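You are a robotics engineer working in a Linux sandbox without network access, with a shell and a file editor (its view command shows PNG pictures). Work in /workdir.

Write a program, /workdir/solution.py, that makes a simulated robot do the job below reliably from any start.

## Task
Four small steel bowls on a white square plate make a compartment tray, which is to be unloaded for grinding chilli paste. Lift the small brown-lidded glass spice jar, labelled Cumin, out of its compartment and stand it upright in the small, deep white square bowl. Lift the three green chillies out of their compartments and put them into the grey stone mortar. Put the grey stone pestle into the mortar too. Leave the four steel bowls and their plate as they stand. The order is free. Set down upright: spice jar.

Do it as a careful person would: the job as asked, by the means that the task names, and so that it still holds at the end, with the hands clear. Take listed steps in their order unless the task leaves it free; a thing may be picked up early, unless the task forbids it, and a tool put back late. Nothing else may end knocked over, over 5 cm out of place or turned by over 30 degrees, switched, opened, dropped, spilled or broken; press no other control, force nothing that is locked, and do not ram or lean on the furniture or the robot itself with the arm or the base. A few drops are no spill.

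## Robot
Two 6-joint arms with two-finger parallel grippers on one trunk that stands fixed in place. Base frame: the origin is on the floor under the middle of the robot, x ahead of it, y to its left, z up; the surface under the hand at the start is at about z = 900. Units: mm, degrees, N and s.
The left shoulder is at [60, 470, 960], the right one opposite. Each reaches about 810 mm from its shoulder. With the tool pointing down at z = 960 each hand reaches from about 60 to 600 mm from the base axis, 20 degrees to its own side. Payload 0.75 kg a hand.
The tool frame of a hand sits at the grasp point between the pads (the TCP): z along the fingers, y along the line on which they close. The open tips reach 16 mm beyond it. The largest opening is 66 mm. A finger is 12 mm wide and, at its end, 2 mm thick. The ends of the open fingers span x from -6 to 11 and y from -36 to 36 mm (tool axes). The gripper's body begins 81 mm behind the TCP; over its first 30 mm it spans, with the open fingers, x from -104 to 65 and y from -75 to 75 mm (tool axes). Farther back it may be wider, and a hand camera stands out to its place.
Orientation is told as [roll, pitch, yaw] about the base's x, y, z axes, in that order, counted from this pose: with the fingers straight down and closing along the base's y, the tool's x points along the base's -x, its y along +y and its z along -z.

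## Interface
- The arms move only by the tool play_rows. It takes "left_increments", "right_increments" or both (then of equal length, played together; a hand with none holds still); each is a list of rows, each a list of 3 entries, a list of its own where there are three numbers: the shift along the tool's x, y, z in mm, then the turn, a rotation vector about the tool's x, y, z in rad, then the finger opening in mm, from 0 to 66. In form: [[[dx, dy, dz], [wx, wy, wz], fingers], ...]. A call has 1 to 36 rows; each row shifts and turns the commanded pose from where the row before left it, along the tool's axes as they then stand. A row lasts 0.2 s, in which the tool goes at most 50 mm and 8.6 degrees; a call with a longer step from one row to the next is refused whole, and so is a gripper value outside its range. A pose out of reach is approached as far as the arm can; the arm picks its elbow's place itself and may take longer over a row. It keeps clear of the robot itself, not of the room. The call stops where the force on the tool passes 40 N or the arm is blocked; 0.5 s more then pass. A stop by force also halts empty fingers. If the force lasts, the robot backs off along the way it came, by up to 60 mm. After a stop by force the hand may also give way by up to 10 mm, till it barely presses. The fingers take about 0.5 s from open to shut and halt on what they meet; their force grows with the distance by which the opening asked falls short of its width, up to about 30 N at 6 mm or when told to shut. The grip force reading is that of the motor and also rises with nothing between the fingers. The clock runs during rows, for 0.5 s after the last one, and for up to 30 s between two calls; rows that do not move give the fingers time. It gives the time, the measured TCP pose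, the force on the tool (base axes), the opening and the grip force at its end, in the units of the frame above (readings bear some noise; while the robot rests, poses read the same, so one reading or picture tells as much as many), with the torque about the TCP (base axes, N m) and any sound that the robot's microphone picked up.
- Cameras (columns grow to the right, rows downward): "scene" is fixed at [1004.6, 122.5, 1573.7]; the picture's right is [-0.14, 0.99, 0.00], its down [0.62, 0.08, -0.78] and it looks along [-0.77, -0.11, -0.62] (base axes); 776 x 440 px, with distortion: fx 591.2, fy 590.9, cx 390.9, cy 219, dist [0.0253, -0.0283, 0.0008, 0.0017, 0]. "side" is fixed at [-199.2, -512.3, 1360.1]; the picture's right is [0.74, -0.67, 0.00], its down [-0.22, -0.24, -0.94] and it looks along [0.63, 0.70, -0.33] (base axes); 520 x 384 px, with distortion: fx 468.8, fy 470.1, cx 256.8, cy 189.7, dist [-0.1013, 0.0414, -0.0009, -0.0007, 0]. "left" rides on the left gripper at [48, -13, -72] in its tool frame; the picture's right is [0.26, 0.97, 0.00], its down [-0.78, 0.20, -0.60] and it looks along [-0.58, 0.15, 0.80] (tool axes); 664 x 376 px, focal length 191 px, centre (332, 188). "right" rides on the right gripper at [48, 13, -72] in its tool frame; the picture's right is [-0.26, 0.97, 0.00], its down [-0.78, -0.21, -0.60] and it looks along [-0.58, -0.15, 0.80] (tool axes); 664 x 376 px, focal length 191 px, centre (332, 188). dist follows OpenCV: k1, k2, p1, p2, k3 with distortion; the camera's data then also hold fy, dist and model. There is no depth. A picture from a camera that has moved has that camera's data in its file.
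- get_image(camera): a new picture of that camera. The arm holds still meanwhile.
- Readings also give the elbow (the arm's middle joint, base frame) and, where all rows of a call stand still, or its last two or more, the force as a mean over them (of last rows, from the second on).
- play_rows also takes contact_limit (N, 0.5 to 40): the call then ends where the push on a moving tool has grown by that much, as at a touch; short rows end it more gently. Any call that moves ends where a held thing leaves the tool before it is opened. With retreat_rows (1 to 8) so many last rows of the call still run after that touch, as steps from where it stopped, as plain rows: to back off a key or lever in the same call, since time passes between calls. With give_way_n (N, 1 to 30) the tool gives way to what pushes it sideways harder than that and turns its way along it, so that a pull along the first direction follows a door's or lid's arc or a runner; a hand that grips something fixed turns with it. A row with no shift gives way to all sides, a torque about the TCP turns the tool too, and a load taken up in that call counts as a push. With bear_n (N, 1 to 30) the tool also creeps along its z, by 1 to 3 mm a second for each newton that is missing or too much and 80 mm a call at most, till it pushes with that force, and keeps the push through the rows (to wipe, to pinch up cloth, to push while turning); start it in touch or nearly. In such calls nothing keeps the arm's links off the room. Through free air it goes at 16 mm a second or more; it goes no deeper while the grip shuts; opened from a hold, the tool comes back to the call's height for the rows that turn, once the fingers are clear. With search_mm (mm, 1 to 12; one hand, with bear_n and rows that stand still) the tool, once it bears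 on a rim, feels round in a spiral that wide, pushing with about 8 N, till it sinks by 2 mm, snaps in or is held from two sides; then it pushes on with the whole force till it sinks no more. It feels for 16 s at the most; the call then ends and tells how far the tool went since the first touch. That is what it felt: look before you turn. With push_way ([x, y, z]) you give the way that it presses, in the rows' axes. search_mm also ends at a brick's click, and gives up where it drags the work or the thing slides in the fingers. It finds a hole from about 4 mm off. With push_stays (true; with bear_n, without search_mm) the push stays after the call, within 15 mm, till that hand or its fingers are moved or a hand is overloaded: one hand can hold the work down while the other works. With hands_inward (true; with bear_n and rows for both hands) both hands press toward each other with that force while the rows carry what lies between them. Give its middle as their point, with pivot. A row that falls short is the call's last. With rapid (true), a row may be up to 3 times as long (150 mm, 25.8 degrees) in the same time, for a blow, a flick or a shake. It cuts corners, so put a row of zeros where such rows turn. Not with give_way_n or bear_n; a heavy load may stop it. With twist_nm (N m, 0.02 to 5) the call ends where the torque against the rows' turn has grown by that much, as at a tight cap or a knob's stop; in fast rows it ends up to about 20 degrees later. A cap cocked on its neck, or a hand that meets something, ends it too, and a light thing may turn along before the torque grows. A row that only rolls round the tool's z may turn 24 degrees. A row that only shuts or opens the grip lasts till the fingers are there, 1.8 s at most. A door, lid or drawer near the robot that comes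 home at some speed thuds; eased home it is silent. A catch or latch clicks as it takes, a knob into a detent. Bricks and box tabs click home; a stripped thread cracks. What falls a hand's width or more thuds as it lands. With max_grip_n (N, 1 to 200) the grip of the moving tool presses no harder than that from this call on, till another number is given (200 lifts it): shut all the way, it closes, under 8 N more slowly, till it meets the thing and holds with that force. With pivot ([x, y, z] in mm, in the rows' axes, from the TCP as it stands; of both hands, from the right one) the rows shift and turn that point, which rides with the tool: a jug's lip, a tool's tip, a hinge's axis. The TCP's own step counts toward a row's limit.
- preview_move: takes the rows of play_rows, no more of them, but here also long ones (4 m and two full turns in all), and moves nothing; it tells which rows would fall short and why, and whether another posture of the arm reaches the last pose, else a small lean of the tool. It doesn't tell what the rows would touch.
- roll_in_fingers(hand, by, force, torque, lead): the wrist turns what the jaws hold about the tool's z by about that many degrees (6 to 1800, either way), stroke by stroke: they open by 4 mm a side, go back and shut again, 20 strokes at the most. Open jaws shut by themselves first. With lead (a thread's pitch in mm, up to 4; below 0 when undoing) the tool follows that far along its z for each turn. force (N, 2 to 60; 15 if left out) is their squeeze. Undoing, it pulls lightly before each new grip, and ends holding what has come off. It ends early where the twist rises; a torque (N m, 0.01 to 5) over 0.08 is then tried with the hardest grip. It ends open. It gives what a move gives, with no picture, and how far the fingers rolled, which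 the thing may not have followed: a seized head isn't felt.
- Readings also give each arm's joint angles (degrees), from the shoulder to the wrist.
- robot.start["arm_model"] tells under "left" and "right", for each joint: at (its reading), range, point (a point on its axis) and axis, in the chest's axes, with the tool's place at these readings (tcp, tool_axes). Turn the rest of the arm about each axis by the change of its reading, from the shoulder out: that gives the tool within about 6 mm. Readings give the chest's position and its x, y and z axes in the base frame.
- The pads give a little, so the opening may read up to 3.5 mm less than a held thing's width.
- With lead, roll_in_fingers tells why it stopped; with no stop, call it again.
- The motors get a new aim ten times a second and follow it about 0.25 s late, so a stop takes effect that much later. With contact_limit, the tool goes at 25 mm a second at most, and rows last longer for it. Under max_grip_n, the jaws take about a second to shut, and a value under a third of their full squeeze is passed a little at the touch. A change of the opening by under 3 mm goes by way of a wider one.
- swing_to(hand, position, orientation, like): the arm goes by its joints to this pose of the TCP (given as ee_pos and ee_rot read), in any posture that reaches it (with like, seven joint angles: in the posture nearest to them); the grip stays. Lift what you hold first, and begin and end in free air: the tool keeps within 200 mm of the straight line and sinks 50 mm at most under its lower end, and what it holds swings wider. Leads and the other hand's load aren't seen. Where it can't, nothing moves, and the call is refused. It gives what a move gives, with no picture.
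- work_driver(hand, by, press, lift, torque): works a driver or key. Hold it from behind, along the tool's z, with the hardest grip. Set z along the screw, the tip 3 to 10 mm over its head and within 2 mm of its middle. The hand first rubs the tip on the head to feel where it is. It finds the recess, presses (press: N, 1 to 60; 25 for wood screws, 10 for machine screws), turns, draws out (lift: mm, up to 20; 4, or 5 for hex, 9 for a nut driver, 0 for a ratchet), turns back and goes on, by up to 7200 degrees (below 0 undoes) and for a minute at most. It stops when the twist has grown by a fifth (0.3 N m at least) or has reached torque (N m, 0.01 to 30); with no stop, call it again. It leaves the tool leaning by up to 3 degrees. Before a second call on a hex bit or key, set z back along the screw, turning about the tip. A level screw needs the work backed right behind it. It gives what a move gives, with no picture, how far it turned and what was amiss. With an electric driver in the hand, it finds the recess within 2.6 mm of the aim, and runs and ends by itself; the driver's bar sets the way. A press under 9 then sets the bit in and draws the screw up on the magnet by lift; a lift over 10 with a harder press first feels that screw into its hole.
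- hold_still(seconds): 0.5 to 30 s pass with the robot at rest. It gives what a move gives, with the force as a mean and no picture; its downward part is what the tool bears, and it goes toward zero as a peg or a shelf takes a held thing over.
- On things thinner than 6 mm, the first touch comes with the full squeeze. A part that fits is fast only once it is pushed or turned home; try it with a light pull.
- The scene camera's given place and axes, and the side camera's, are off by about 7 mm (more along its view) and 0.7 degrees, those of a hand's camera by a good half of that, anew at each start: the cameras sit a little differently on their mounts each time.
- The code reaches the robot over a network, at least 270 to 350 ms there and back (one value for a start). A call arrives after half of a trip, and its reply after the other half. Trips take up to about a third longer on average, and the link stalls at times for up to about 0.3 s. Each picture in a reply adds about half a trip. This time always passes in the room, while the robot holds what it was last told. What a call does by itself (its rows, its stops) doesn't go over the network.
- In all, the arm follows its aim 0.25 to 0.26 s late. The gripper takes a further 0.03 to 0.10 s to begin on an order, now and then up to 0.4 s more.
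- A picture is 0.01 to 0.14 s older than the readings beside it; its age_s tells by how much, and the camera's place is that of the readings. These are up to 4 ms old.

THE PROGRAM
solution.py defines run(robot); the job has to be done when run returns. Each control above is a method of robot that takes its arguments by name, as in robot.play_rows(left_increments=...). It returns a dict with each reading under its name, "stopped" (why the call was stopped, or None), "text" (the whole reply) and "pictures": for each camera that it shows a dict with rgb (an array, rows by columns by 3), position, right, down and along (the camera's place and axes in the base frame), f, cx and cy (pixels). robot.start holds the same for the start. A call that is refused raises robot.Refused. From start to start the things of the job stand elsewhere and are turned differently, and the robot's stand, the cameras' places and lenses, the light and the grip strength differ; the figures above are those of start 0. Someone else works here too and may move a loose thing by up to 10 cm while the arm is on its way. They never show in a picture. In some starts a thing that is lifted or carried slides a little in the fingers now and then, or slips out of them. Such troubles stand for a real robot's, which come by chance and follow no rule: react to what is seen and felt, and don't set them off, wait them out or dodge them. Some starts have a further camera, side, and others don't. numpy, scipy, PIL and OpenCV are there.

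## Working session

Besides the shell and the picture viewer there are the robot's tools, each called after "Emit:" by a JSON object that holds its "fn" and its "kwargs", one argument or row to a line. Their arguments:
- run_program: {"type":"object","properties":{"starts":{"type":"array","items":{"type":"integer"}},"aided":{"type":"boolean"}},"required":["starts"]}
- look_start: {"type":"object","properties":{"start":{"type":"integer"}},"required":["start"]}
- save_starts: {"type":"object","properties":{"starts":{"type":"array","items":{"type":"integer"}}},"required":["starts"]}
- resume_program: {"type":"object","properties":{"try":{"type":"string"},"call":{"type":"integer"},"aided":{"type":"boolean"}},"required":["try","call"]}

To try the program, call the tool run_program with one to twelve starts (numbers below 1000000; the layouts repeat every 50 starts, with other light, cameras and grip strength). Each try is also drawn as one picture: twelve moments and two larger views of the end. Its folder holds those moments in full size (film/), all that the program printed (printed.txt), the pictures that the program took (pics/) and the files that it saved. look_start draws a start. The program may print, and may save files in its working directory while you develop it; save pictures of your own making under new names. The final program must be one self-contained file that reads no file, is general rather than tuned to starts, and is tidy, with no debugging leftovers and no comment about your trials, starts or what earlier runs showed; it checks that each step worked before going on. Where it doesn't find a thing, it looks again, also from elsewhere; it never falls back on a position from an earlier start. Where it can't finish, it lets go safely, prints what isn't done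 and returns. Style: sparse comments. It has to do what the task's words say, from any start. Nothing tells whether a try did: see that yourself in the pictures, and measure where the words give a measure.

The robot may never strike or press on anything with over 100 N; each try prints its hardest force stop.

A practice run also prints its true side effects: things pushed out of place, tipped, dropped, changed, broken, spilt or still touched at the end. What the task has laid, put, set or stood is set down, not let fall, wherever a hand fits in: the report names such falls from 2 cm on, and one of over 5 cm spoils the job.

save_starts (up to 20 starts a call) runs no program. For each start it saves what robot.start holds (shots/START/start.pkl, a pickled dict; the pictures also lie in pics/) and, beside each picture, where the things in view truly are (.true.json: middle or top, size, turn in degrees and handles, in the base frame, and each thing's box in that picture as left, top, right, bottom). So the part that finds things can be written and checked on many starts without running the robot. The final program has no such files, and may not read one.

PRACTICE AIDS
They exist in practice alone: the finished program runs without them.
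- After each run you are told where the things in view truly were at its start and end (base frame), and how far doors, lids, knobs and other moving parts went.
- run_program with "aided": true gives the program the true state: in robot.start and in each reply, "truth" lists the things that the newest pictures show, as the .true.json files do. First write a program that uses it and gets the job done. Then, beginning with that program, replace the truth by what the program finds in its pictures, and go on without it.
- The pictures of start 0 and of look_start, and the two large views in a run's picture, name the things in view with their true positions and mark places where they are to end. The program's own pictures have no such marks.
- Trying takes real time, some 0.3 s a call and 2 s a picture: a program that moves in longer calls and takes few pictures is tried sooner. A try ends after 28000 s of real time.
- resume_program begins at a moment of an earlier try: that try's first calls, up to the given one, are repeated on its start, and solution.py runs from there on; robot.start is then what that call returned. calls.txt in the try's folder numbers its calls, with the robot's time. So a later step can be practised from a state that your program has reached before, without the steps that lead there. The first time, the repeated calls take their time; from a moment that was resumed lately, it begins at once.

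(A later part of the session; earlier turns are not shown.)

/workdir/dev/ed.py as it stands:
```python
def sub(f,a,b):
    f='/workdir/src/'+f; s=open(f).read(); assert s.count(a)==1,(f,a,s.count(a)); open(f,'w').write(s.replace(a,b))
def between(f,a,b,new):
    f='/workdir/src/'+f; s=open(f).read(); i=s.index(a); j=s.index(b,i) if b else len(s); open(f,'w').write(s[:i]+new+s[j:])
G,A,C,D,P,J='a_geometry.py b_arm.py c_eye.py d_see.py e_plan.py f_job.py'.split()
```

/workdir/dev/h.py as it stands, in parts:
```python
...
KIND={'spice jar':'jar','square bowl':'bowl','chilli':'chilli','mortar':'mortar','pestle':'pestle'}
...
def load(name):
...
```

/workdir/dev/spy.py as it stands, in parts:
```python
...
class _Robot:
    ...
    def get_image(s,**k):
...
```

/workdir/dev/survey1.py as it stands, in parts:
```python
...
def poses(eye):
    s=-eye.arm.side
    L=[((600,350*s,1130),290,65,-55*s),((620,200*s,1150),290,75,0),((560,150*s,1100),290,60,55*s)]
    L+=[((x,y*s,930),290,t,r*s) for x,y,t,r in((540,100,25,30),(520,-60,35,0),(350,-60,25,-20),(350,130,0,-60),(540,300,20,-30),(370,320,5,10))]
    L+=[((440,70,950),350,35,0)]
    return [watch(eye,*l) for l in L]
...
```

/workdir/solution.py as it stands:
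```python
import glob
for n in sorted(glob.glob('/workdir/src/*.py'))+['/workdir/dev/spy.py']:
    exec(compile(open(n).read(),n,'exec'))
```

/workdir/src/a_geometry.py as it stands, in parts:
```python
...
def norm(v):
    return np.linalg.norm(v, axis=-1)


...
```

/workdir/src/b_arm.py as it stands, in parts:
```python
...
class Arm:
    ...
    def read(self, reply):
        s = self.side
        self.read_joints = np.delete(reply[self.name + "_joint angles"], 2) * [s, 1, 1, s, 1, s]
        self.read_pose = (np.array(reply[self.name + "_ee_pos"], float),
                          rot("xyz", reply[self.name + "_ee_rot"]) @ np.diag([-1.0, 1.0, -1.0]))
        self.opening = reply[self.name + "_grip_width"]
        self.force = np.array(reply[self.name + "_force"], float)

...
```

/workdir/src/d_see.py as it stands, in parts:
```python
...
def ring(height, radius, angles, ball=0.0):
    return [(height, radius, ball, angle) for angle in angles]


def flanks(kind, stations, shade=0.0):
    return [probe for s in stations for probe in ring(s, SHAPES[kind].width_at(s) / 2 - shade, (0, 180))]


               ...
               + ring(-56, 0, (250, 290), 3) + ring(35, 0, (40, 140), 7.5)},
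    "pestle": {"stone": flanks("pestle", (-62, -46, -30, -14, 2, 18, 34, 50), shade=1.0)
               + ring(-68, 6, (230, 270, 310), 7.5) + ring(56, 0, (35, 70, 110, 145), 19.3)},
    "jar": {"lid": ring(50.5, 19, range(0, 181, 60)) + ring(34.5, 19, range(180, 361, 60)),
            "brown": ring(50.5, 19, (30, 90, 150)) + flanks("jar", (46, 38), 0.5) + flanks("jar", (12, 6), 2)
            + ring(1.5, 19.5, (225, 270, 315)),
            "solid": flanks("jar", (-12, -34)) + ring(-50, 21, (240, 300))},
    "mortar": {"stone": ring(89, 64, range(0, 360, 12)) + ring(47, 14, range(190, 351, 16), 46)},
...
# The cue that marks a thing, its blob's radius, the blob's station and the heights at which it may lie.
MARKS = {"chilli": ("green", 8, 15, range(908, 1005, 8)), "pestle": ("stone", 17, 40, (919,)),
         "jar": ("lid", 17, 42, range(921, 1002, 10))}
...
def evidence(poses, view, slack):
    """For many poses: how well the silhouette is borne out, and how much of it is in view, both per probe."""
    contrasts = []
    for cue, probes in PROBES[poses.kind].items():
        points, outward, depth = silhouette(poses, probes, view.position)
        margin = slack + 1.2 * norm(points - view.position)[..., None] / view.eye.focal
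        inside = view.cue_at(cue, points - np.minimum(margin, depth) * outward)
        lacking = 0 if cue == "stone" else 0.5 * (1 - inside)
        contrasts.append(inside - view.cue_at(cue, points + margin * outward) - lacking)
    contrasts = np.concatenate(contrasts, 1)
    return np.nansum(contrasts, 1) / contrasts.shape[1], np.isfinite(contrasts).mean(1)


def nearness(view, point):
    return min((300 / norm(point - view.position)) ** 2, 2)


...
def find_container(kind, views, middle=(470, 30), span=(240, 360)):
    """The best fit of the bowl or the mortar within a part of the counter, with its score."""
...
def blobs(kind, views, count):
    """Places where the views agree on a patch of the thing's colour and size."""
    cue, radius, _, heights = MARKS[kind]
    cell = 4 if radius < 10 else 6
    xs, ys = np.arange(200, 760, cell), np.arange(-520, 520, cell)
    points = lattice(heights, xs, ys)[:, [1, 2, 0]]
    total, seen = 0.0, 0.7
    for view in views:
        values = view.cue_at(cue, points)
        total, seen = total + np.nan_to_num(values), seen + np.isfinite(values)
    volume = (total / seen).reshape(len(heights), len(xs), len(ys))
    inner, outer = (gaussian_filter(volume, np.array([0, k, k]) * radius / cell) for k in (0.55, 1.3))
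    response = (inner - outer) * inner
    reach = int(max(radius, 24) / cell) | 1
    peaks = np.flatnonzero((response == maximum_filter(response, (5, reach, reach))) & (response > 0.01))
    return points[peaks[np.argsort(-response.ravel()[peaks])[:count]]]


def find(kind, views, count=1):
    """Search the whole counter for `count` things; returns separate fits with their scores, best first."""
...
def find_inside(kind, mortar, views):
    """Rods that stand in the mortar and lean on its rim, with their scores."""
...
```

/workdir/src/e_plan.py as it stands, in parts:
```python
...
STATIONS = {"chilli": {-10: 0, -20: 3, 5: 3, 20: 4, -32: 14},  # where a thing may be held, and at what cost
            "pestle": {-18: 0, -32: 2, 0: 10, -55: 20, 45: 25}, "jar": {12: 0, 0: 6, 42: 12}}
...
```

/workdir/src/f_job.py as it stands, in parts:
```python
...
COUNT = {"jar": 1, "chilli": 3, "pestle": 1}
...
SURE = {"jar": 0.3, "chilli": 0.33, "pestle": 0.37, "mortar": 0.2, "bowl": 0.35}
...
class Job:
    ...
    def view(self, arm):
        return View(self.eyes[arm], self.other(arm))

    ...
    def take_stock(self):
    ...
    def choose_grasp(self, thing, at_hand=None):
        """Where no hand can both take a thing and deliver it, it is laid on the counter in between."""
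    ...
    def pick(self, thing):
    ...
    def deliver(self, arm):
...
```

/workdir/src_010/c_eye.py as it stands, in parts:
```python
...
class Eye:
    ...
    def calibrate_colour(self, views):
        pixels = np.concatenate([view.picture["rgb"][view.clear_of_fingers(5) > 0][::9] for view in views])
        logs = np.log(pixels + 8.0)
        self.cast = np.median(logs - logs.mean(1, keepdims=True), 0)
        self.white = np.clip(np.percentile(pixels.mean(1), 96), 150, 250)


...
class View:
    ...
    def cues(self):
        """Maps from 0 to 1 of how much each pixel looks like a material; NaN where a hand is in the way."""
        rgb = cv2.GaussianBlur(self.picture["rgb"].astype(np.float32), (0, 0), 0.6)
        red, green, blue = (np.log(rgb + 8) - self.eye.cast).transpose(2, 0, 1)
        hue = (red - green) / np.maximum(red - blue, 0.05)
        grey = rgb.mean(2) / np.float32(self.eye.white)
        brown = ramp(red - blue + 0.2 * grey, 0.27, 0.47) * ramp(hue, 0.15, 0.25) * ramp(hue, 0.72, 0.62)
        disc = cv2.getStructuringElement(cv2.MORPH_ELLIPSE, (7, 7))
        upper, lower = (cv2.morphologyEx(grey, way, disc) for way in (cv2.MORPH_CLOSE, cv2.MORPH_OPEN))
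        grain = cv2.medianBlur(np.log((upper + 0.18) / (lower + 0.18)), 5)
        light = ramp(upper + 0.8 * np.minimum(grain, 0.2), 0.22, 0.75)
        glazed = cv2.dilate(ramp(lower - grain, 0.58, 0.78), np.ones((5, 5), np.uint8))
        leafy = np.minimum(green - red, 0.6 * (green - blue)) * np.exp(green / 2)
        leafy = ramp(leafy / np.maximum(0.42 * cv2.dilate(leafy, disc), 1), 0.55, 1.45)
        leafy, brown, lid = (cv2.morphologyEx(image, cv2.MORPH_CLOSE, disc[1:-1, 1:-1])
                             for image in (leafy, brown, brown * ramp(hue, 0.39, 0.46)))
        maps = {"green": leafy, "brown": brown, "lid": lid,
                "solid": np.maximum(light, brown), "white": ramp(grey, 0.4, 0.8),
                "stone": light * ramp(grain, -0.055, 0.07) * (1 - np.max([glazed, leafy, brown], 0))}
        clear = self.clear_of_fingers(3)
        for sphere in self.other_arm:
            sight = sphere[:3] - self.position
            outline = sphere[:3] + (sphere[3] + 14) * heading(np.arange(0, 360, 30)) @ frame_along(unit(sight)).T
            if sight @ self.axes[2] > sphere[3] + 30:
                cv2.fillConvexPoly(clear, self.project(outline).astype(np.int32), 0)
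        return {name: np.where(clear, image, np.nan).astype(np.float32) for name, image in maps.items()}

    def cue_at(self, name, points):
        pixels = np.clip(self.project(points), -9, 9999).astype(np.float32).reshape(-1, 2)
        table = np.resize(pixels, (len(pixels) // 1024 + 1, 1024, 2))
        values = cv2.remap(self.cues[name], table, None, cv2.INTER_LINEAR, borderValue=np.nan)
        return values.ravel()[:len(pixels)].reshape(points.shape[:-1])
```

```bash
cd /workdir/dev; export OMP_NUM_THREADS=1 OPENBLAS_NUM_THREADS=1; python - <<'E'
from ed import *
sub(D,'''    "pestle": {"stone": flanks("pestle", (-62, -46, -30, -14, 2, 18, 34, 50), shade=1.0)
               + ring(-68, 6, (230, 270, 310), 7.5) + ring(56, 0, (35, 70, 110, 145), 19.3)},
''','''    "pestle": dict.fromkeys(("stone", "light"), flanks("pestle", range(-62, 51, 16), 1.0)
                            + ring(-68, 6, (230, 270, 310), 7.5) + ring(56, 0, (35, 70, 110, 145), 19.3)),
''')
sub(D,'"pestle": ("stone", 17','"pestle": ("light", 17')
sub(D,'"solid": flanks','"light": flanks')
sub(C,'"solid": np','"light": np')
sub(D,'np.arange(200, 760, cell), np.arange(-520, 520, cell)','np.arange(200, 720, cell), np.arange(-460, 520, cell)')
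between(D,'        lacking = 0 if','def nearness','''        outside = view.cue_at(cue, points + margin * outward)
        if poses.kind in ("pestle", "mortar"):
            contrasts.append(inside - outside - (cue == "light") * outside ** 2)
        else:
            contrasts.append(inside - outside - 0.5 * (1 - inside))
    if poses.kind == "pestle":  # it is told by its grain before a light ground, by its lightness before a dark one
        contrasts = np.where(np.greater(*np.nansum(contrasts, 2))[:, None], *contrasts)
    else:
        contrasts = np.concatenate(contrasts, 1)
    return np.nansum(contrasts, 1) / contrasts.shape[1], np.isfinite(contrasts).mean(1)


''')
E
cat > k2.py <<'E'
from h import *
for r in sys.argv[1:]:
  A,E,V,L=load(r); W=V[3:9]+V[12:18]; V=None; U=[u for v in W for u in v.truth]; raw=[v.picture['rgb'] for v in W]; out=[]
  for g in (0.65,1.4):
    for v,im in zip(W,raw): v.picture['rgb']=np.clip(im*g,0,255).astype(np.uint8); v.__dict__.pop('cues',0)
    for e in E.values(): e.calibrate_colour([v for v in W if v.eye is e])
    for k in ('bowl','mortar','jar','chilli','pestle'):
        F=find(k,W,COUNT[k]) if k in COUNT else [find_container(k,W)]
        ok=lambda t:min(norm((t.centre-u['centre'])[:2]) for u in U if KIND.get(u['name'])==k)<17
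        T=[s for t,s in F if ok(t)]; X=[s for t,s in F if not ok(t)]
        out.append('%s%.2f/%.2f'%(k[0],min(T) if len(T)==COUNT.get(k,1) else 0,max(X+[0])))
    out.append('|')
  print(r[-2:],*out)
E
(python k2.py 015_start52 015_start53 015_start54 015_start56 > a.txt & python k2.py 015_start57 015_start60 010_start5 010_start10 > b.txt; wait); cat a.txt b.txt | sed 's/0\././g; s,/.00,,g'
cat > res2.py <<'E'
import glob,pickle,os
for n in sorted(glob.glob('/workdir/src/*.py')): exec(compile(open(n).read(),n,'exec'))
np.set_printoptions(suppress=True,linewidth=200,precision=1)
def run(robot):
    L=pickle.load(open('/workdir/runs/008_start1/log.pkl','rb'))
    class R:
        start={**L['start'],**{a:b for a,b in robot.start.items() if a!='pictures'}}
        def __getattr__(s,n): return getattr(robot,n)
    j=Job(R()); j.take_stock(); m=j.containers['mortar']
    F=find_inside('chilli',m,j.views); print([(t.centre,t.axis,s) for t,s in F])
    t=min((t for t,s in F),key=lambda t:norm(t.centre-[507,71,959])); j.placed=j.placed[:1]
    STATIONS['chilli']={-20:0,-32:0,-42:0}; SURE['chilli']=0.1
    print(j.choose_grasp(t)[:4])
    g=j.pick(t); print(g.arm.opening,[u for u in robot.get_image(camera='scene')['truth'] if u['name']=='chilli']); j.deliver(g.arm)
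E
cp res2.py ../solution.py
```

```text
52 b.77 m.48 j.61/.18 c.67 p.59/.28 | b.69 m.34 j.65/.19 c.69 p.54/.15 |
53 b.78 m.44 j.57/.20 c.66 p.60/.29 | b.68 m.35 j.63/.22 c.70 p.55/.13 |
54 b.79 m.45 j.64/.15 c.69 p.60/.21 | b.72 m.25 j.68/.20 c.71 p.41/.17 |
56 b.65 m.42 j.59/.19 c.68 p.57/.24 | b.52 m.21 j.67/.19 c.71 p.51/.17 |
57 b.80 m.46 j.58 c.70 p.62/.29 | b.77 m.40 j.64/.19 c.75 p.57/.15 |
60 b.77 m.45 j.56/.26 c.75 p.53/.24 | b.68 m.26 j.59/.27 c.77 p.56/.16 |
t5 b.73 m.47 j.60/.20 c.70 p.52/.27 | b.70 m.38 j.64/.21 c.00 p.58/.13 |
10 b.73 m.43 j.59/.31 c.75 p.54/.22 | b.68 m.31 j.63/.33 c.74 p.57/.14 |
```

Emit:
{"fn": "resume_program", "kwargs": {
  "try": "015_start51",
  "call": 126,
  "aided": true
}}

```text
start 51: the program crashed; ended at 453 s after 64 calls; force stops 0; side effects: chilli was dropped, not set down; chilli was let fall 9 cm into its place; picture: runs/016_start51/film.png
truly, at the start (base frame, mm): spice jar middle [403.0, -123.0, 957.0], turned -90.0 degrees; square bowl middle [310.0, 94.0, 929.0], turned 87.0 degrees; chilli middle [403.0, -217.0, 949.0], turned -90.0 degrees; mortar middle [504.0, 59.0, 945.0], turned 160.0 degrees; chilli middle [497.0, -123.0, 949.0], turned -90.0 degrees; chilli middle [497.0, -217.0, 949.0], turned -90.0 degrees; pestle middle [382.0, 271.0, 919.0], turned 61.0 degrees; lid middle [403.0, -123.0, 1001.0], turned -90.0 degrees; small steel bowl middle [403.0, -217.0, 921.0], turned -90.0 degrees; small steel bowl middle [403.0, -123.0, 921.0], turned -90.0 degrees; square plate middle [450.0, -170.0, 908.0], turned -90.0 degrees; small steel bowl middle [497.0, -217.0, 921.0], turned -90.0 degrees; small steel bowl middle [497.0, -123.0, 921.0], turned -90.0 degrees; measuring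 jug middle [650.0, 585.0, 972.0], turned -110.0 degrees; chilli paste bowl middle [585.0, 247.0, 918.0], turned -90.0 degrees
truly, at the end (base frame, mm): spice jar middle [309.0, 95.0, 953.0], turned -69.0 degrees; square bowl middle [310.0, 94.0, 929.0], turned 87.0 degrees; chilli middle [403.0, -217.0, 949.0], turned -90.0 degrees; mortar middle [504.0, 59.0, 945.0], turned 160.0 degrees; chilli middle [483.0, 29.0, 981.0], turned 32.0 degrees; chilli middle [507.0, 71.0, 959.0], turned -142.0 degrees; pestle middle [382.0, 271.0, 919.0], turned 61.0 degrees; lid middle [309.0, 95.0, 997.0], turned -69.0 degrees; peeled garlic clove middle [560.0, -478.0, 908.0]; garlic bowl middle [570.0, -480.0, 912.0], turned -90.0 degrees; peeled garlic clove middle [580.0, -481.0, 908.0]; mixer plug middle [610.0, -723.0, 1110.0], turned -180.0 degrees; small steel bowl middle [403.0, -217.0, 921.0], turned -90.0 degrees; small steel bowl middle [403.0, -123.0, 921.0], turned -90.0 degrees; small steel bowl middle [497.0, -217.0, 921.0], turned -90.0 degrees; square plate middle [450.0, -170.0, 908.0], turned -90.0 degrees
truly, parts that move: socket switch turns from -8 (shut) to 8 (open) degrees: 8 at the start, 8 to 8 on the way, 8 at the end
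[(array([483.2,  26.2, 979.2]), array([ 0.3,  0.2, -0.9]), np.float64(0.4231742182442226)), (array([481.1,  35.9, 978.8]), array([ 0.1,  0.7, -0.7]), np.float64(0.2447983433263296)), (array([497.4,  79.1, 970. ]), array([ 0.8, -0.2, -0.6]), np.float64(0.18904000664543952))]
Traceback (most recent call last):
  File "solution.py", line 13, in run
    print(j.choose_grasp(t)[:4])
          ~~~~~~~~~~~~~~^^^
  File "/workdir/src/f_job.py", line 192, in choose_grasp
    raise Setback(f"no hand can take the {thing.kind} as it lies")
<run_path>.Setback: no hand can take the chilli as it lies
```

```bash
cd /workdir && wc -l src/*.py && cat src/a_geometry.py src/b_arm.py src/c_eye.py
```

```text
  156 src/a_geometry.py
  176 src/b_arm.py
  185 src/c_eye.py
  218 src/d_see.py
  156 src/e_plan.py
  385 src/f_job.py
 1276 total
"""Unload the compartment tray: jar into the square bowl, chillies and pestle into the mortar.

Lengths are in mm and angles in degrees, in the base frame unless named otherwise.
"""
from collections import namedtuple
from contextlib import suppress
from functools import cached_property
from itertools import product

import cv2
import numpy as np
from scipy.ndimage import distance_transform_edt, gaussian_filter, map_coordinates, maximum_filter
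from scipy.optimize import least_squares
from scipy.spatial.transform import Rotation

COUNTER = 900.0
UP = np.array([0.0, 0.0, 1.0])
OPEN = 66.0


class Setback(Exception):
    """A step did not work out; the scene has to be looked at again."""


# ---------------------------------------------------------------- geometry

def rot(axes, angles):
    return Rotation.from_euler(axes, angles, degrees=True).as_matrix()


def spin(vector):
    return Rotation.from_rotvec(vector).as_matrix()


def norm(v):
    return np.linalg.norm(v, axis=-1)


def unit(v):
    return v / np.maximum(norm(v), 1e-9)[..., None]


def lattice(*values):
    return np.stack(np.meshgrid(*values, indexing="ij"), -1).reshape(-1, len(values)).astype(float)


def heading(azimuth, elevation=0.0):
    a, e = np.broadcast_arrays(np.radians(azimuth), np.radians(elevation))
    return np.stack([np.cos(a) * np.cos(e), np.sin(a) * np.cos(e), np.sin(e)], -1)


def angle_between(a, b):
    return np.abs((a - b + 180) % 360 - 180)


def frame_along(axis):
    x = unit(np.cross(np.where(np.abs(axis[..., 2:]) < 0.9, UP, [0.0, 1.0, 0.0]), axis))
    return np.stack([x, np.cross(axis, x), axis], -1)


def sample(image, pixels, outside=0.0):
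    return map_coordinates(image, [pixels[..., 1], pixels[..., 0]], order=1, cval=outside)


class Shape:
    """A (radius, height) outline swept round the z axis, or round a rectangle if `core` is given."""
    CELL, MARGIN = 0.5, 50.0

    def __init__(self, outline, core=(0.0, 0.0)):
        self.outline, self.core = np.array(outline, float), np.array(core, float)
        self.low, self.high = self.outline[:, 1].min(), self.outline[:, 1].max()
        self.radius = self.outline[:, 0].max() - self.core.min() + norm(self.core)
        self.origin = np.array([0.0, self.low - self.MARGIN])
        size = (self.outline.max(0) + self.MARGIN - self.origin) / self.CELL
        solid = np.zeros(size[::-1].astype(int), np.uint8)
        cv2.fillPoly(solid, [np.round((self.outline - self.origin) / self.CELL).astype(np.int32)], 1)
        field = distance_transform_edt(1 - solid) - distance_transform_edt(solid) + solid
        self.field = cv2.GaussianBlur(field * self.CELL, (0, 0), 0.8)

    def distance(self, local):
        d = np.abs(local[..., :2]) - self.core
        radius = norm(np.maximum(d, 0)) + np.minimum(d.max(-1), 0) + self.core.min()
        cells = (np.stack([radius, local[..., 2]], -1) - self.origin) / self.CELL
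        inside = np.clip(cells, 0, np.array(self.field.shape[::-1]) - 1)
        return sample(self.field, inside) + norm(cells - inside) * self.CELL

    def width_at(self, height):
        return 2 * self.CELL * np.sum(self.field[int((height - self.origin[1]) / self.CELL)] < 0)

    @cached_property
    def surface(self):
        run = np.r_[0, np.cumsum(norm(np.diff(self.outline, axis=0)))]
        at = np.union1d(run, np.arange(0, run[-1], 12.0))
        radius, height = (np.interp(at, run, column)[:, None, None] for column in self.outline.T)
        ring = heading(np.arange(15, 360, 30))
        points = ring * (radius - self.core.min()) + np.sign(ring) * np.r_[self.core, 0] + UP * height
        return points.reshape(-1, 3)


SHAPES = {
    "chilli": Shape([(0, -61), (2.2, -57), (4, -45), (5.7, -30), (6.9, -15), (7.6, 0), (7.8, 15),
                     (7.8, 34), (5, 41), (2, 45), (2, 62), (0, 62)]),
    "pestle": Shape([(0, -75.5), (9, -75.5), (12.5, -71), (13.2, -65), (13.4, -10), (13.8, 0), (16.3, 20),
                     (19.5, 48), (17.5, 60), (14, 70), (8, 75.5), (0, 75.5)]),
    "jar": Shape([(0, -51.5), (21.5, -51.5), (21.5, 21), (17, 31), (19.5, 33.5), (19.5, 51.5), (0, 51.5)]),
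    "mortar": Shape([(0, 0), (42, 0), (45, 15), (58, 35), (64, 60), (63, 88), (61, 90), (52, 90), (50, 86),
                     (46, 50), (36, 31), (22, 22), (0, 21)]),
    "bowl": Shape([(0, 0), (38, 0), (56, 53), (62, 54), (62, 57), (53, 57), (36, 3), (0, 3)], (47.5, 42)),
    "compartment": Shape([(0, 0), (29, 0), (37, 37), (40, 37), (40, 40), (35, 40), (27, 7), (0, 7)]),
}


def bow(station):
    return np.minimum(((station + 8) / 50) ** 2, 2)


class Thing:
    """A shape at one pose or at many. A rod's own z runs to its thick end, the jar's to its lid."""

    def __init__(self, kind, centre, frame=np.eye(3), bend=(0.0, 0.0)):
        self.kind, self.shape = kind, SHAPES[kind]
        self.centre, self.frame, self.bend = np.array(centre, float), np.array(frame), np.array(bend, float)

    @property
    def axis(self):
        return self.frame[..., 2]

    def point(self, station):
        return self.centre + station * self.axis + bow(station) * np.sum(self.frame[..., :2] * self.bend, -1)

    def reversed(self):
        return Thing(self.kind, self.centre, self.frame * [1, -1, -1], self.bend * [1, -1])

    def __getitem__(self, index):
        return Thing(self.kind, self.centre[index], self.frame[index], self.bend)

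    def varied(self, changes):
        """One or many copies, each changed by a shift, a rotation vector in degrees and a bend."""
        return Thing(self.kind, self.centre + changes[..., :3], spin(np.radians(changes[..., 3:6])) @ self.frame,
                     self.bend + changes[..., 6:])

    def moved(self, shift, turn):
        return Thing(self.kind, shift + turn @ self.centre, turn @ self.frame, self.bend)

    def local(self, points):
        local = (points - self.centre) @ self.frame
        if self.bend.any():
            local[..., :2] -= self.bend * bow(local[..., 2:])
        return local

    def distance(self, points):
        return self.shape.distance(self.local(points))

    def surface(self):
        return self.centre + self.shape.surface @ self.frame.T


# ---------------------------------------------------------------- arms

UPPER_ARM, FOREARM, HAND, ELBOW_KINK = 305.86, 300.0, 199.74, 11.23
JOINT_LOW = np.array([-110, -60, 45, -60, -30, -168])  # with a straighter elbow, friction reads as a collision
JOINT_HIGH = np.array([110, 64, 150, 60, 122, 168])


def joint_lag(q, play):
    """How far the soft joints rest behind their command; `play`, from -1 to 1, tells which way they last turned."""
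    upper, forearm, hand = np.sin(np.radians([q[1] + ELBOW_KINK, q[1] + q[2], q[1] + q[2] + q[4]]))
    weight = 0.76 * upper + 0.38 * forearm
    return play * [0.1, 0.55 + 0.6 * weight, 0.4, 0, 0.24, 0.12] - [0, 1.6 * weight, 0.4, 0, 0.2 * hand, 0]


def hand_spheres(side, opening):
    """The gripper as spheres (x, y, z, radius) in its tool frame; the fingers lie ahead of z = -75."""
    spheres = [(54, 14 * side, -80, 12), (38, 14 * side, -88, 6), (-83, 0, -108, 30)]
    spheres += [(0, 0, z, 34) for z in (-130, -165, -200)]
    spheres += [(s * (30 - abs(y) / 5), y, z, 3) for s, y, z in product((-1, 1), range(-72, 73, 24), (-81, -103))]
    for z, back, front in ((16, -2, 7), (8, -5, 9), (0, -7, 11), (-12, -11, 14), (-28, -17, 17),
                           (-45, -23, 24), (-68, -20, 18)):
        faces = (0.09 * (16 - z), min(2 + 0.45 * (16 - z), 27))
        spheres += [(x, s * (opening / 2 + y), z, 0) for s, x, y in product((-1, 1), (back, front), faces)]
    return np.array(spheres, float)


class Arm:
    """Kinematics and motion of one arm. Joint angles are the true ones: reading plus `offset`."""

    def __init__(self, robot, name):
        self.robot, self.name = robot, name
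        self.side = 1 if name == "right" else -1
        start = robot.start
        self.shoulder = np.add(start["arm_model"][name]["point"][1], start["chest position"])
        self.offset, self.drift = np.zeros(6), np.zeros(3)
        self.read(start)
        self.command = self.forward(self.read_joints - [0, 0.5, 0.4, 0, 0, 0])
        self.grip = OPEN
        self.play = np.zeros(6)
        self.trim = np.zeros(3)
        self.load = None

    def read(self, reply):
        s = self.side
        self.read_joints = np.delete(reply[self.name + "_joint angles"], 2) * [s, 1, 1, s, 1, s]
        self.read_pose = (np.array(reply[self.name + "_ee_pos"], float),
                          rot("xyz", reply[self.name + "_ee_rot"]) @ np.diag([-1.0, 1.0, -1.0]))
        self.opening = reply[self.name + "_grip_width"]
        self.force = np.array(reply[self.name + "_force"], float)

    @property
    def joints(self):
        return self.read_joints + self.offset

    @property
    def pose(self):
        return self.corrected(self.read_joints, *self.read_pose)

    @property
    def holding(self):
        return self.load is not None and self.opening > 2.5

    def check_hold(self):
        if not self.holding:
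            raise Setback(f"the {self.load.kind} has slipped from the fingers")

    def corrected(self, read_joints, position, frame):
        p0, r0 = self.forward(read_joints)
        p1, r1 = self.forward(read_joints + self.offset)
        return p1 + r1 @ r0.T @ (position + self.drift - p0), r1 @ r0.T @ frame

    def take(self, thing):
        position, frame = self.pose
        self.load = thing.moved(-frame.T @ position, frame.T)

    def displace(self, shift):
        self.shoulder, self.drift = self.shoulder + shift, self.drift + shift

    def chain(self, q):
        """The joints' axes, a point on each of them, and the tool's frame."""
        waist = rot("z", q[0])
        forearm = waist @ rot("y", q[1] + q[2])
        tool = forearm @ rot("ZYZ", q[3:])
        elbow = self.shoulder + waist @ rot("y", q[1] + ELBOW_KINK) @ UP * UPPER_ARM
        wrist = elbow + forearm[:, 2] * FOREARM
        axes = [UP, waist[:, 1], waist[:, 1], forearm[:, 2], forearm @ rot("z", q[3])[:, 1], tool[:, 2]]
        return np.array(axes), np.array([self.shoulder, self.shoulder, elbow, wrist, wrist, wrist]), tool

    def forward(self, q):
        _, points, tool = self.chain(q)
        return points[-1] + tool[:, 2] * HAND, tool

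    def inverse(self, position, frame):
        """Joint angles for one or many tool poses, and whether they lie within the arm's range."""
        wrist = position - frame[..., 2] * HAND - self.shoulder
        span = np.clip(norm(wrist), 50, UPPER_ARM + FOREARM - 0.01)
        waist = np.degrees(np.arctan2(wrist[..., 1], wrist[..., 0]))
        upper = np.degrees(np.arccos(unit(wrist)[..., 2])
                           - np.arccos((UPPER_ARM ** 2 + span ** 2 - FOREARM ** 2) / (2 * UPPER_ARM * span)))
        fold = np.degrees(np.arccos((span ** 2 - UPPER_ARM ** 2 - FOREARM ** 2) / (2 * UPPER_ARM * FOREARM)))
        m = rot("zy", np.stack([-waist, -upper - fold], -1)) @ frame
        twist = (np.degrees(np.arctan2(m[..., 1, 2], m[..., 0, 2])) + 90) % 180 - 90
        m = rot("zy", np.stack([-twist, 0 * twist], -1)) @ m
        q = np.stack([waist, upper - ELBOW_KINK, fold + ELBOW_KINK, twist,
                      np.degrees(np.arctan2(m[..., 0, 2], m[..., 2, 2])),
                      np.degrees(np.arctan2(m[..., 1, 0], m[..., 1, 1]))], -1)
        return q, np.all((q > JOINT_LOW) & (q < JOINT_HIGH), -1)

    def bearing(self, point):
        d = point - self.shoulder
        return np.degrees(np.arctan2(d[..., 1], d[..., 0]))

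    def raised(self, q, height):
        """The same posture swung up about the shoulder, which never leaves the arm's reach."""
        lever = norm((self.forward(q)[0] - self.shoulder)[:2])
        return q - np.degrees(height / lever) * np.eye(6)[1]

    def shifted(self, q, shift):
        position, frame = self.forward(q)
        moved, reached = self.inverse(position + shift, frame)
        smooth = reached and moved[2] > min(q[2], 54) and np.abs(moved - q)[3] < 20
        return moved if smooth else self.raised(q, norm(shift))

    def body(self, q):
        """Spheres (x, y, z, radius) that fill the hand and the forearm."""
        position, frame = self.forward(q)
        hand = hand_spheres(self.side, self.opening)
        forearm = np.linspace(*self.chain(q)[1][2:4], 8)
        return np.r_[np.c_[position + hand[:, :3] @ frame.T, hand[:, 3]], np.c_[forearm, [40] * 8]]

    def play_rows(self, rows, **options):
        for i in range(0, len(rows), 36):
            reply = self.robot.play_rows(**{self.name + "_increments": rows[i:i + 36]}, **options)
            self.read(reply)
            if reply["stopped"]:
                self.command, self.trim = self.read_pose, np.zeros(3)
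                raise Setback(f"the {self.name} arm stopped: {reply['stopped']}")

    def set_grip(self, opening, wait=1, **options):
        self.grip = float(np.clip(opening, 0, OPEN))
        self.play_rows([[[0, 0, 0], [0, 0, 0], self.grip]] * wait, **options)

    def move(self, *waypoints, step=36.0, free=True, **options):
        """Go through joint waypoints, leading the joints by their friction."""
        path = np.array([self.joints, *waypoints])
        lever = max(norm(self.forward(q)[0] - self.shoulder) for q in path)
        cost = np.radians([lever, lever, 480, 290, 290, 290])
        run = np.r_[0, np.cumsum(norm(np.diff(path, axis=0) * cost) + 1e-6)]
        count = int(np.ceil(run[-1] / step)) + 2
        pace = np.minimum(np.minimum(np.arange(count), np.arange(count)[::-1]) + 0.6, 2.5)
        marks = np.cumsum(pace) / pace.sum() * run[-1]
        rows, last = [], path[0]
        for q in np.stack([np.interp(marks, run, column) for column in path.T], -1):
            self.play = np.clip(self.play + (q - last) / 0.4, -1, 1)
            position, frame = self.forward(q - self.offset + joint_lag(q, self.play))
            rows += self.rows_to(position - self.drift + self.trim, frame)
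            last = q
        self.play_rows(rows + [[[0, 0, 0], [0, 0, 0], self.grip]], **options)
        if free:
            self.trim = np.clip(self.trim + 0.8 * (self.forward(last)[0] - self.pose[0]), -20, 20)

    def rows_to(self, position, frame):
        start, axes = self.command
        turn = Rotation.from_matrix(axes.T @ frame).as_rotvec()
        count = int(max(norm(position - start) / 48, np.degrees(norm(turn)) / 8.3)) + 1
        self.command = position, frame
        return [[((position - start) @ axes @ spin(turn * i / count) / count).tolist(),
                 (turn / count).tolist(), self.grip] for i in range(count)]

    def settle(self, q, tolerance=3.0):
        for _ in range(2):
            if norm(self.forward(q)[0] - self.pose[0]) < tolerance:
                break
            self.move(q)


# ---------------------------------------------------------------- hand cameras

# Corners of a finger in the tool frame, y counted outward from its pad; the first five span its straight edges.
FINGER = np.array([(6.9, 0.1, 16), (-2.1, 0.1, 15.8), (-24.4, 6.1, -49.4), (17.2, 21.6, -29.9), (8.4, 0, 15.1),
                   (19, 5, -36), (-20, 7, -58), (24, 6, -42), (24, 26, -42), (23, 7, -54), (23, 27, -54),
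                   (18, 7, -72), (18, 27, -72), (-20, 7, -75)])
FINGER_PARTS = ([0, 1, 2, 3, 4, 5, 6], [2, 5, 6, 7, 8, 9, 10, 11, 12, 13])
FINGER_EDGES = ((3, 4, 14), (0, 1, 4), (1, 2, 14))


class Eye:
    """A hand's camera. It calibrates its arm from the room's straight edges and itself from the fingers."""

    def __init__(self, arm):
        self.arm = arm
        picture = arm.robot.start["pictures"][arm.name]
        self.lens = np.array([48.2, 12.8 * arm.side, -72.4])
        self.axes = np.array([[-0.2562 * arm.side, 0.9666, 0], [-0.7756, -0.2056 * arm.side, -0.5968],
                              [-0.5769, -0.1529 * arm.side, 0.8024]])
        self.focal, self.middle = picture["f"], np.array([picture["cx"], picture["cy"]]) - 0.5
        self.shift, self.skew = np.zeros(3), np.zeros(2)
        self.cast, self.white = np.zeros(3), 230.0

    def aimed_at(self, point, distance, tilt, roll=0):
        """Joint angles that show a point clear of the fingers, with the hand tilted more if it has to be."""
        sight = distance * unit(self.axes[2] - 0.52 * self.axes[1]) + self.lens
        position = np.array(point, float)
        for angle in range(tilt, 90, 4):
            for _ in range(3):
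                frame = rot("ZYZ", [self.arm.bearing(position), 180 - angle, roll])
                position = point - frame @ sight
            q, reached = self.arm.inverse(position, frame)
            if reached and q[2] > 58:
                return q
        raise Setback(f"the {self.arm.name} hand cannot look that far")

    def pixels(self, in_tool, shift=None):
        q = (in_tool - self.lens - (self.shift if shift is None else shift)) @ self.axes.T
        return q[..., :2] / np.maximum(q[..., 2:], 3) * self.focal + self.middle

    def calibrate_joints(self, views, room):
        arm, edges = self.arm, []
        for view in views:
            axes, _, tool = arm.chain(view.read_joints)
            edges.append((np.c_[axes.T, tool[:, :2]], *edge_planes(view.picture, view.clear_of_fingers(14))))
        prior = np.diag(np.radians([1, 1.5, 2, 2.5, 2.5, 3, 0.25, 0.25]) ** -2.0)
        for reach in (400, 500):
            position = arm.shoulder + [reach, 0, 0]
            axes, points, _ = arm.chain(arm.inverse(position, np.diag([-1.0, 1.0, -1.0]))[0])
            lever = np.c_[np.cross(axes, position - points).T, np.zeros((3, 2))]
            prior += lever.T @ lever / 5.0 ** 2
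        x = np.zeros(8)
        for slack in np.r_[np.geomspace(0.1, 0.004, 18), [0.004] * 10]:
            hessian, gradient = prior.copy(), prior @ x
            for basis, normals, noise in edges:
                turned = normals @ spin(basis @ x).T
                nearest = room.T[np.abs(turned @ room).argmin(1)]
                miss = np.sum(turned * nearest, 1)
                slope = np.cross(turned, nearest) @ basis
                variance = noise ** 2 + slack ** 2
                weight = 1 / variance / (1 + miss ** 2 / variance / 2) ** 2
                hessian += (slope * weight[:, None]).T @ slope
                gradient += slope.T @ (weight * miss)
            x -= np.linalg.solve(hessian, gradient)
        arm.offset, self.skew = np.degrees(x[:6]), np.degrees(x[6:])

    def calibrate_mount(self, views):
        image = cv2.GaussianBlur(np.mean([view.picture["rgb"] for view in views], (0, 3)), (0, 0), 1)
        points, tangents = [], []
        for side, (a, b, count) in product((-1, 1), FINGER_EDGES):
            corners = (FINGER + [0, (OPEN + 0.3) / 2, 0]) * [1, side, 1]
            points += list(corners[a] + np.linspace(0.1, 0.88, count)[:, None] * (corners[b] - corners[a]))
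            tangents += [0.01 * side * (corners[b] - corners[a])] * count
        best = np.zeros(3)
        for span, count in ((11, 23), (1.5, 13)):
            shifts = best + lattice(*[np.linspace(-span, span, count)] * 3)[:, None]
            at = self.pixels(np.array(points), shifts)
            out = 1.5 * unit(self.pixels(np.add(points, tangents), shifts) - at)[..., ::-1] * [-1, 1]
            contrast = np.tanh((sample(image, at + out) - sample(image, at - out)) / 60)
            best = shifts[contrast.sum(1).argmax(), 0]
        self.shift = best

    def calibrate_colour(self, views):
        pixels = np.concatenate([view.picture["rgb"][view.clear_of_fingers(5) > 0][::9] for view in views])
        logs = np.log(pixels + 8.0)
        self.cast = np.median(logs - logs.mean(1, keepdims=True), 0)
        self.white = np.clip(np.percentile(pixels.mean(1), 96), 150, 250)


def picture_axes(picture):
    return np.array([picture["right"], picture["down"], picture["along"]], float)


def edge_planes(picture, usable=None):
    """For each straight edge in a picture: the normal of its plane through the lens, and its noise."""
    grey = cv2.GaussianBlur(cv2.cvtColor(picture["rgb"], cv2.COLOR_RGB2GRAY), (0, 0), 0.6)
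    detector = cv2.createLineSegmentDetector(cv2.LSD_REFINE_STD, 1.0, 0.6, 0.6)
    found = detector.detect(cv2.resize(grey, None, fx=1.5, fy=1.5, interpolation=cv2.INTER_CUBIC))[0]
    if found is None:
        return np.zeros((0, 3)), np.zeros(0)
    ends = (found.reshape(-1, 2, 2).astype(float) + 0.5) / 1.5
    length = norm(ends[:, 0] - ends[:, 1])
    keep = length > 10
    if usable is not None:
        keep &= sample(usable, ends.mean(1)) > 0.5
    matrix = np.array([[picture["f"], 0, picture["cx"]], [0, picture.get("fy", picture["f"]), picture["cy"]],
                       [0, 0, 1]], float)
    flat = cv2.undistortPoints(ends.reshape(-1, 1, 2), matrix, np.array(picture.get("dist", [0] * 5), float))
    rays = np.insert(flat.reshape(-1, 2, 2), 2, 1.0, axis=2)[keep] @ picture_axes(picture)
    return unit(np.cross(rays[:, 0], rays[:, 1])), np.hypot(0.35 / length[keep], 0.003)


def room_frame(picture):
    """The directions of the room's walls, from a fixed camera; within its error they count as square."""
    normals, noise = edge_planes(picture)
    angles = np.arange(-45, 45, 0.25)
    miss = np.minimum(np.abs(heading(angles) @ normals.T), np.abs(heading(angles + 90) @ normals.T))
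    angle = angles[(np.exp(-(miss / 0.02) ** 2) / noise).sum(1).argmax()]
    return rot("z", angle if abs(angle) > 2.5 else 0.0)


def ramp(x, low, high):
    return np.clip((x - low) / (high - low), 0, 1)


class View:
    """A hand camera's picture, placed by the latest calibration."""

    def __init__(self, eye, other_arm):
        self.eye, self.other_arm = eye, other_arm.body(other_arm.joints)
        self.picture = eye.arm.robot.get_image(camera=eye.arm.name)["pictures"][eye.arm.name]
        self.read_joints, self.read_pose, self.opening = eye.arm.read_joints, eye.arm.read_pose, eye.arm.opening
        self.place()

    def place(self):
        eye, (p0, r0) = self.eye, self.read_pose
        p1, r1 = eye.arm.corrected(self.read_joints, p0, r0)
        self.position = p1 + r1 @ (r0.T @ (self.picture["position"] - p0) + eye.shift)
        self.axes = picture_axes(self.picture) @ r0 @ (r1 @ rot("xy", eye.skew)).T

    def project(self, points):
        q = (points - self.position) @ self.axes.T
        return q[..., :2] / np.maximum(q[..., 2:], 1e-3) * self.eye.focal + self.eye.middle

    def clear_of_fingers(self, margin):
        mask = np.ones(self.picture["rgb"].shape[:2], np.float32)
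        for side, part in product((-1, 1), FINGER_PARTS):
            corners = self.eye.pixels((FINGER[part] + [0, self.opening / 2, 0]) * [1, side, 1])
            cv2.fillConvexPoly(mask, cv2.convexHull(np.round(corners).astype(np.int32)), 0)
        return cv2.erode(mask, np.ones((2 * margin + 1,) * 2, np.uint8))

    @cached_property
    def cues(self):
        """Maps from 0 to 1 of how much each pixel looks like a material; NaN where a hand is in the way."""
        rgb = cv2.GaussianBlur(self.picture["rgb"].astype(np.float32), (0, 0), 0.6)
        red, green, blue = (np.log(rgb + 8) - self.eye.cast).transpose(2, 0, 1)
        hue = (red - green) / np.maximum(red - blue, 0.05)
        grey = rgb.mean(2) / np.float32(self.eye.white)
        brown = ramp(red - blue + 0.2 * grey, 0.27, 0.47) * ramp(hue, 0.15, 0.25) * ramp(hue, 0.72, 0.62)
        disc = cv2.getStructuringElement(cv2.MORPH_ELLIPSE, (7, 7))
        upper, lower = (cv2.morphologyEx(grey, way, disc) for way in (cv2.MORPH_CLOSE, cv2.MORPH_OPEN))
        grain = cv2.medianBlur(np.log((upper + 0.18) / (lower + 0.18)), 5)
        light = ramp(upper + 0.8 * np.minimum(grain, 0.2), 0.22, 0.75)
        glazed = cv2.dilate(ramp(lower - grain, 0.58, 0.78), np.ones((5, 5), np.uint8))
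        leafy = np.minimum(green - red, 0.6 * (green - blue)) * np.exp(green / 2)
        leafy = ramp(leafy / np.maximum(0.42 * cv2.dilate(leafy, disc), 1), 0.55, 1.45)
        leafy, brown, lid = (cv2.morphologyEx(image, cv2.MORPH_CLOSE, disc[1:-1, 1:-1])
                             for image in (leafy, brown, brown * ramp(hue, 0.39, 0.46)))
        maps = {"green": leafy, "brown": brown, "lid": lid,
                "light": np.maximum(light, brown), "white": ramp(grey, 0.4, 0.8),
                "stone": light * ramp(grain, -0.055, 0.07) * (1 - np.max([glazed, leafy, brown], 0))}
        clear = self.clear_of_fingers(3)
        for sphere in self.other_arm:
            sight = sphere[:3] - self.position
            outline = sphere[:3] + (sphere[3] + 14) * heading(np.arange(0, 360, 30)) @ frame_along(unit(sight)).T
            if sight @ self.axes[2] > sphere[3] + 30:
                cv2.fillConvexPoly(clear, self.project(outline).astype(np.int32), 0)
        return {name: np.where(clear, image, np.nan).astype(np.float32) for name, image in maps.items()}

    def cue_at(self, name, points):
        pixels = np.clip(self.project(points), -9, 9999).astype(np.float32).reshape(-1, 2)
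        table = np.resize(pixels, (len(pixels) // 1024 + 1, 1024, 2))
        values = cv2.remap(self.cues[name], table, None, cv2.INTER_LINEAR, borderValue=np.nan)
        return values.ravel()[:len(pixels)].reshape(points.shape[:-1])
```

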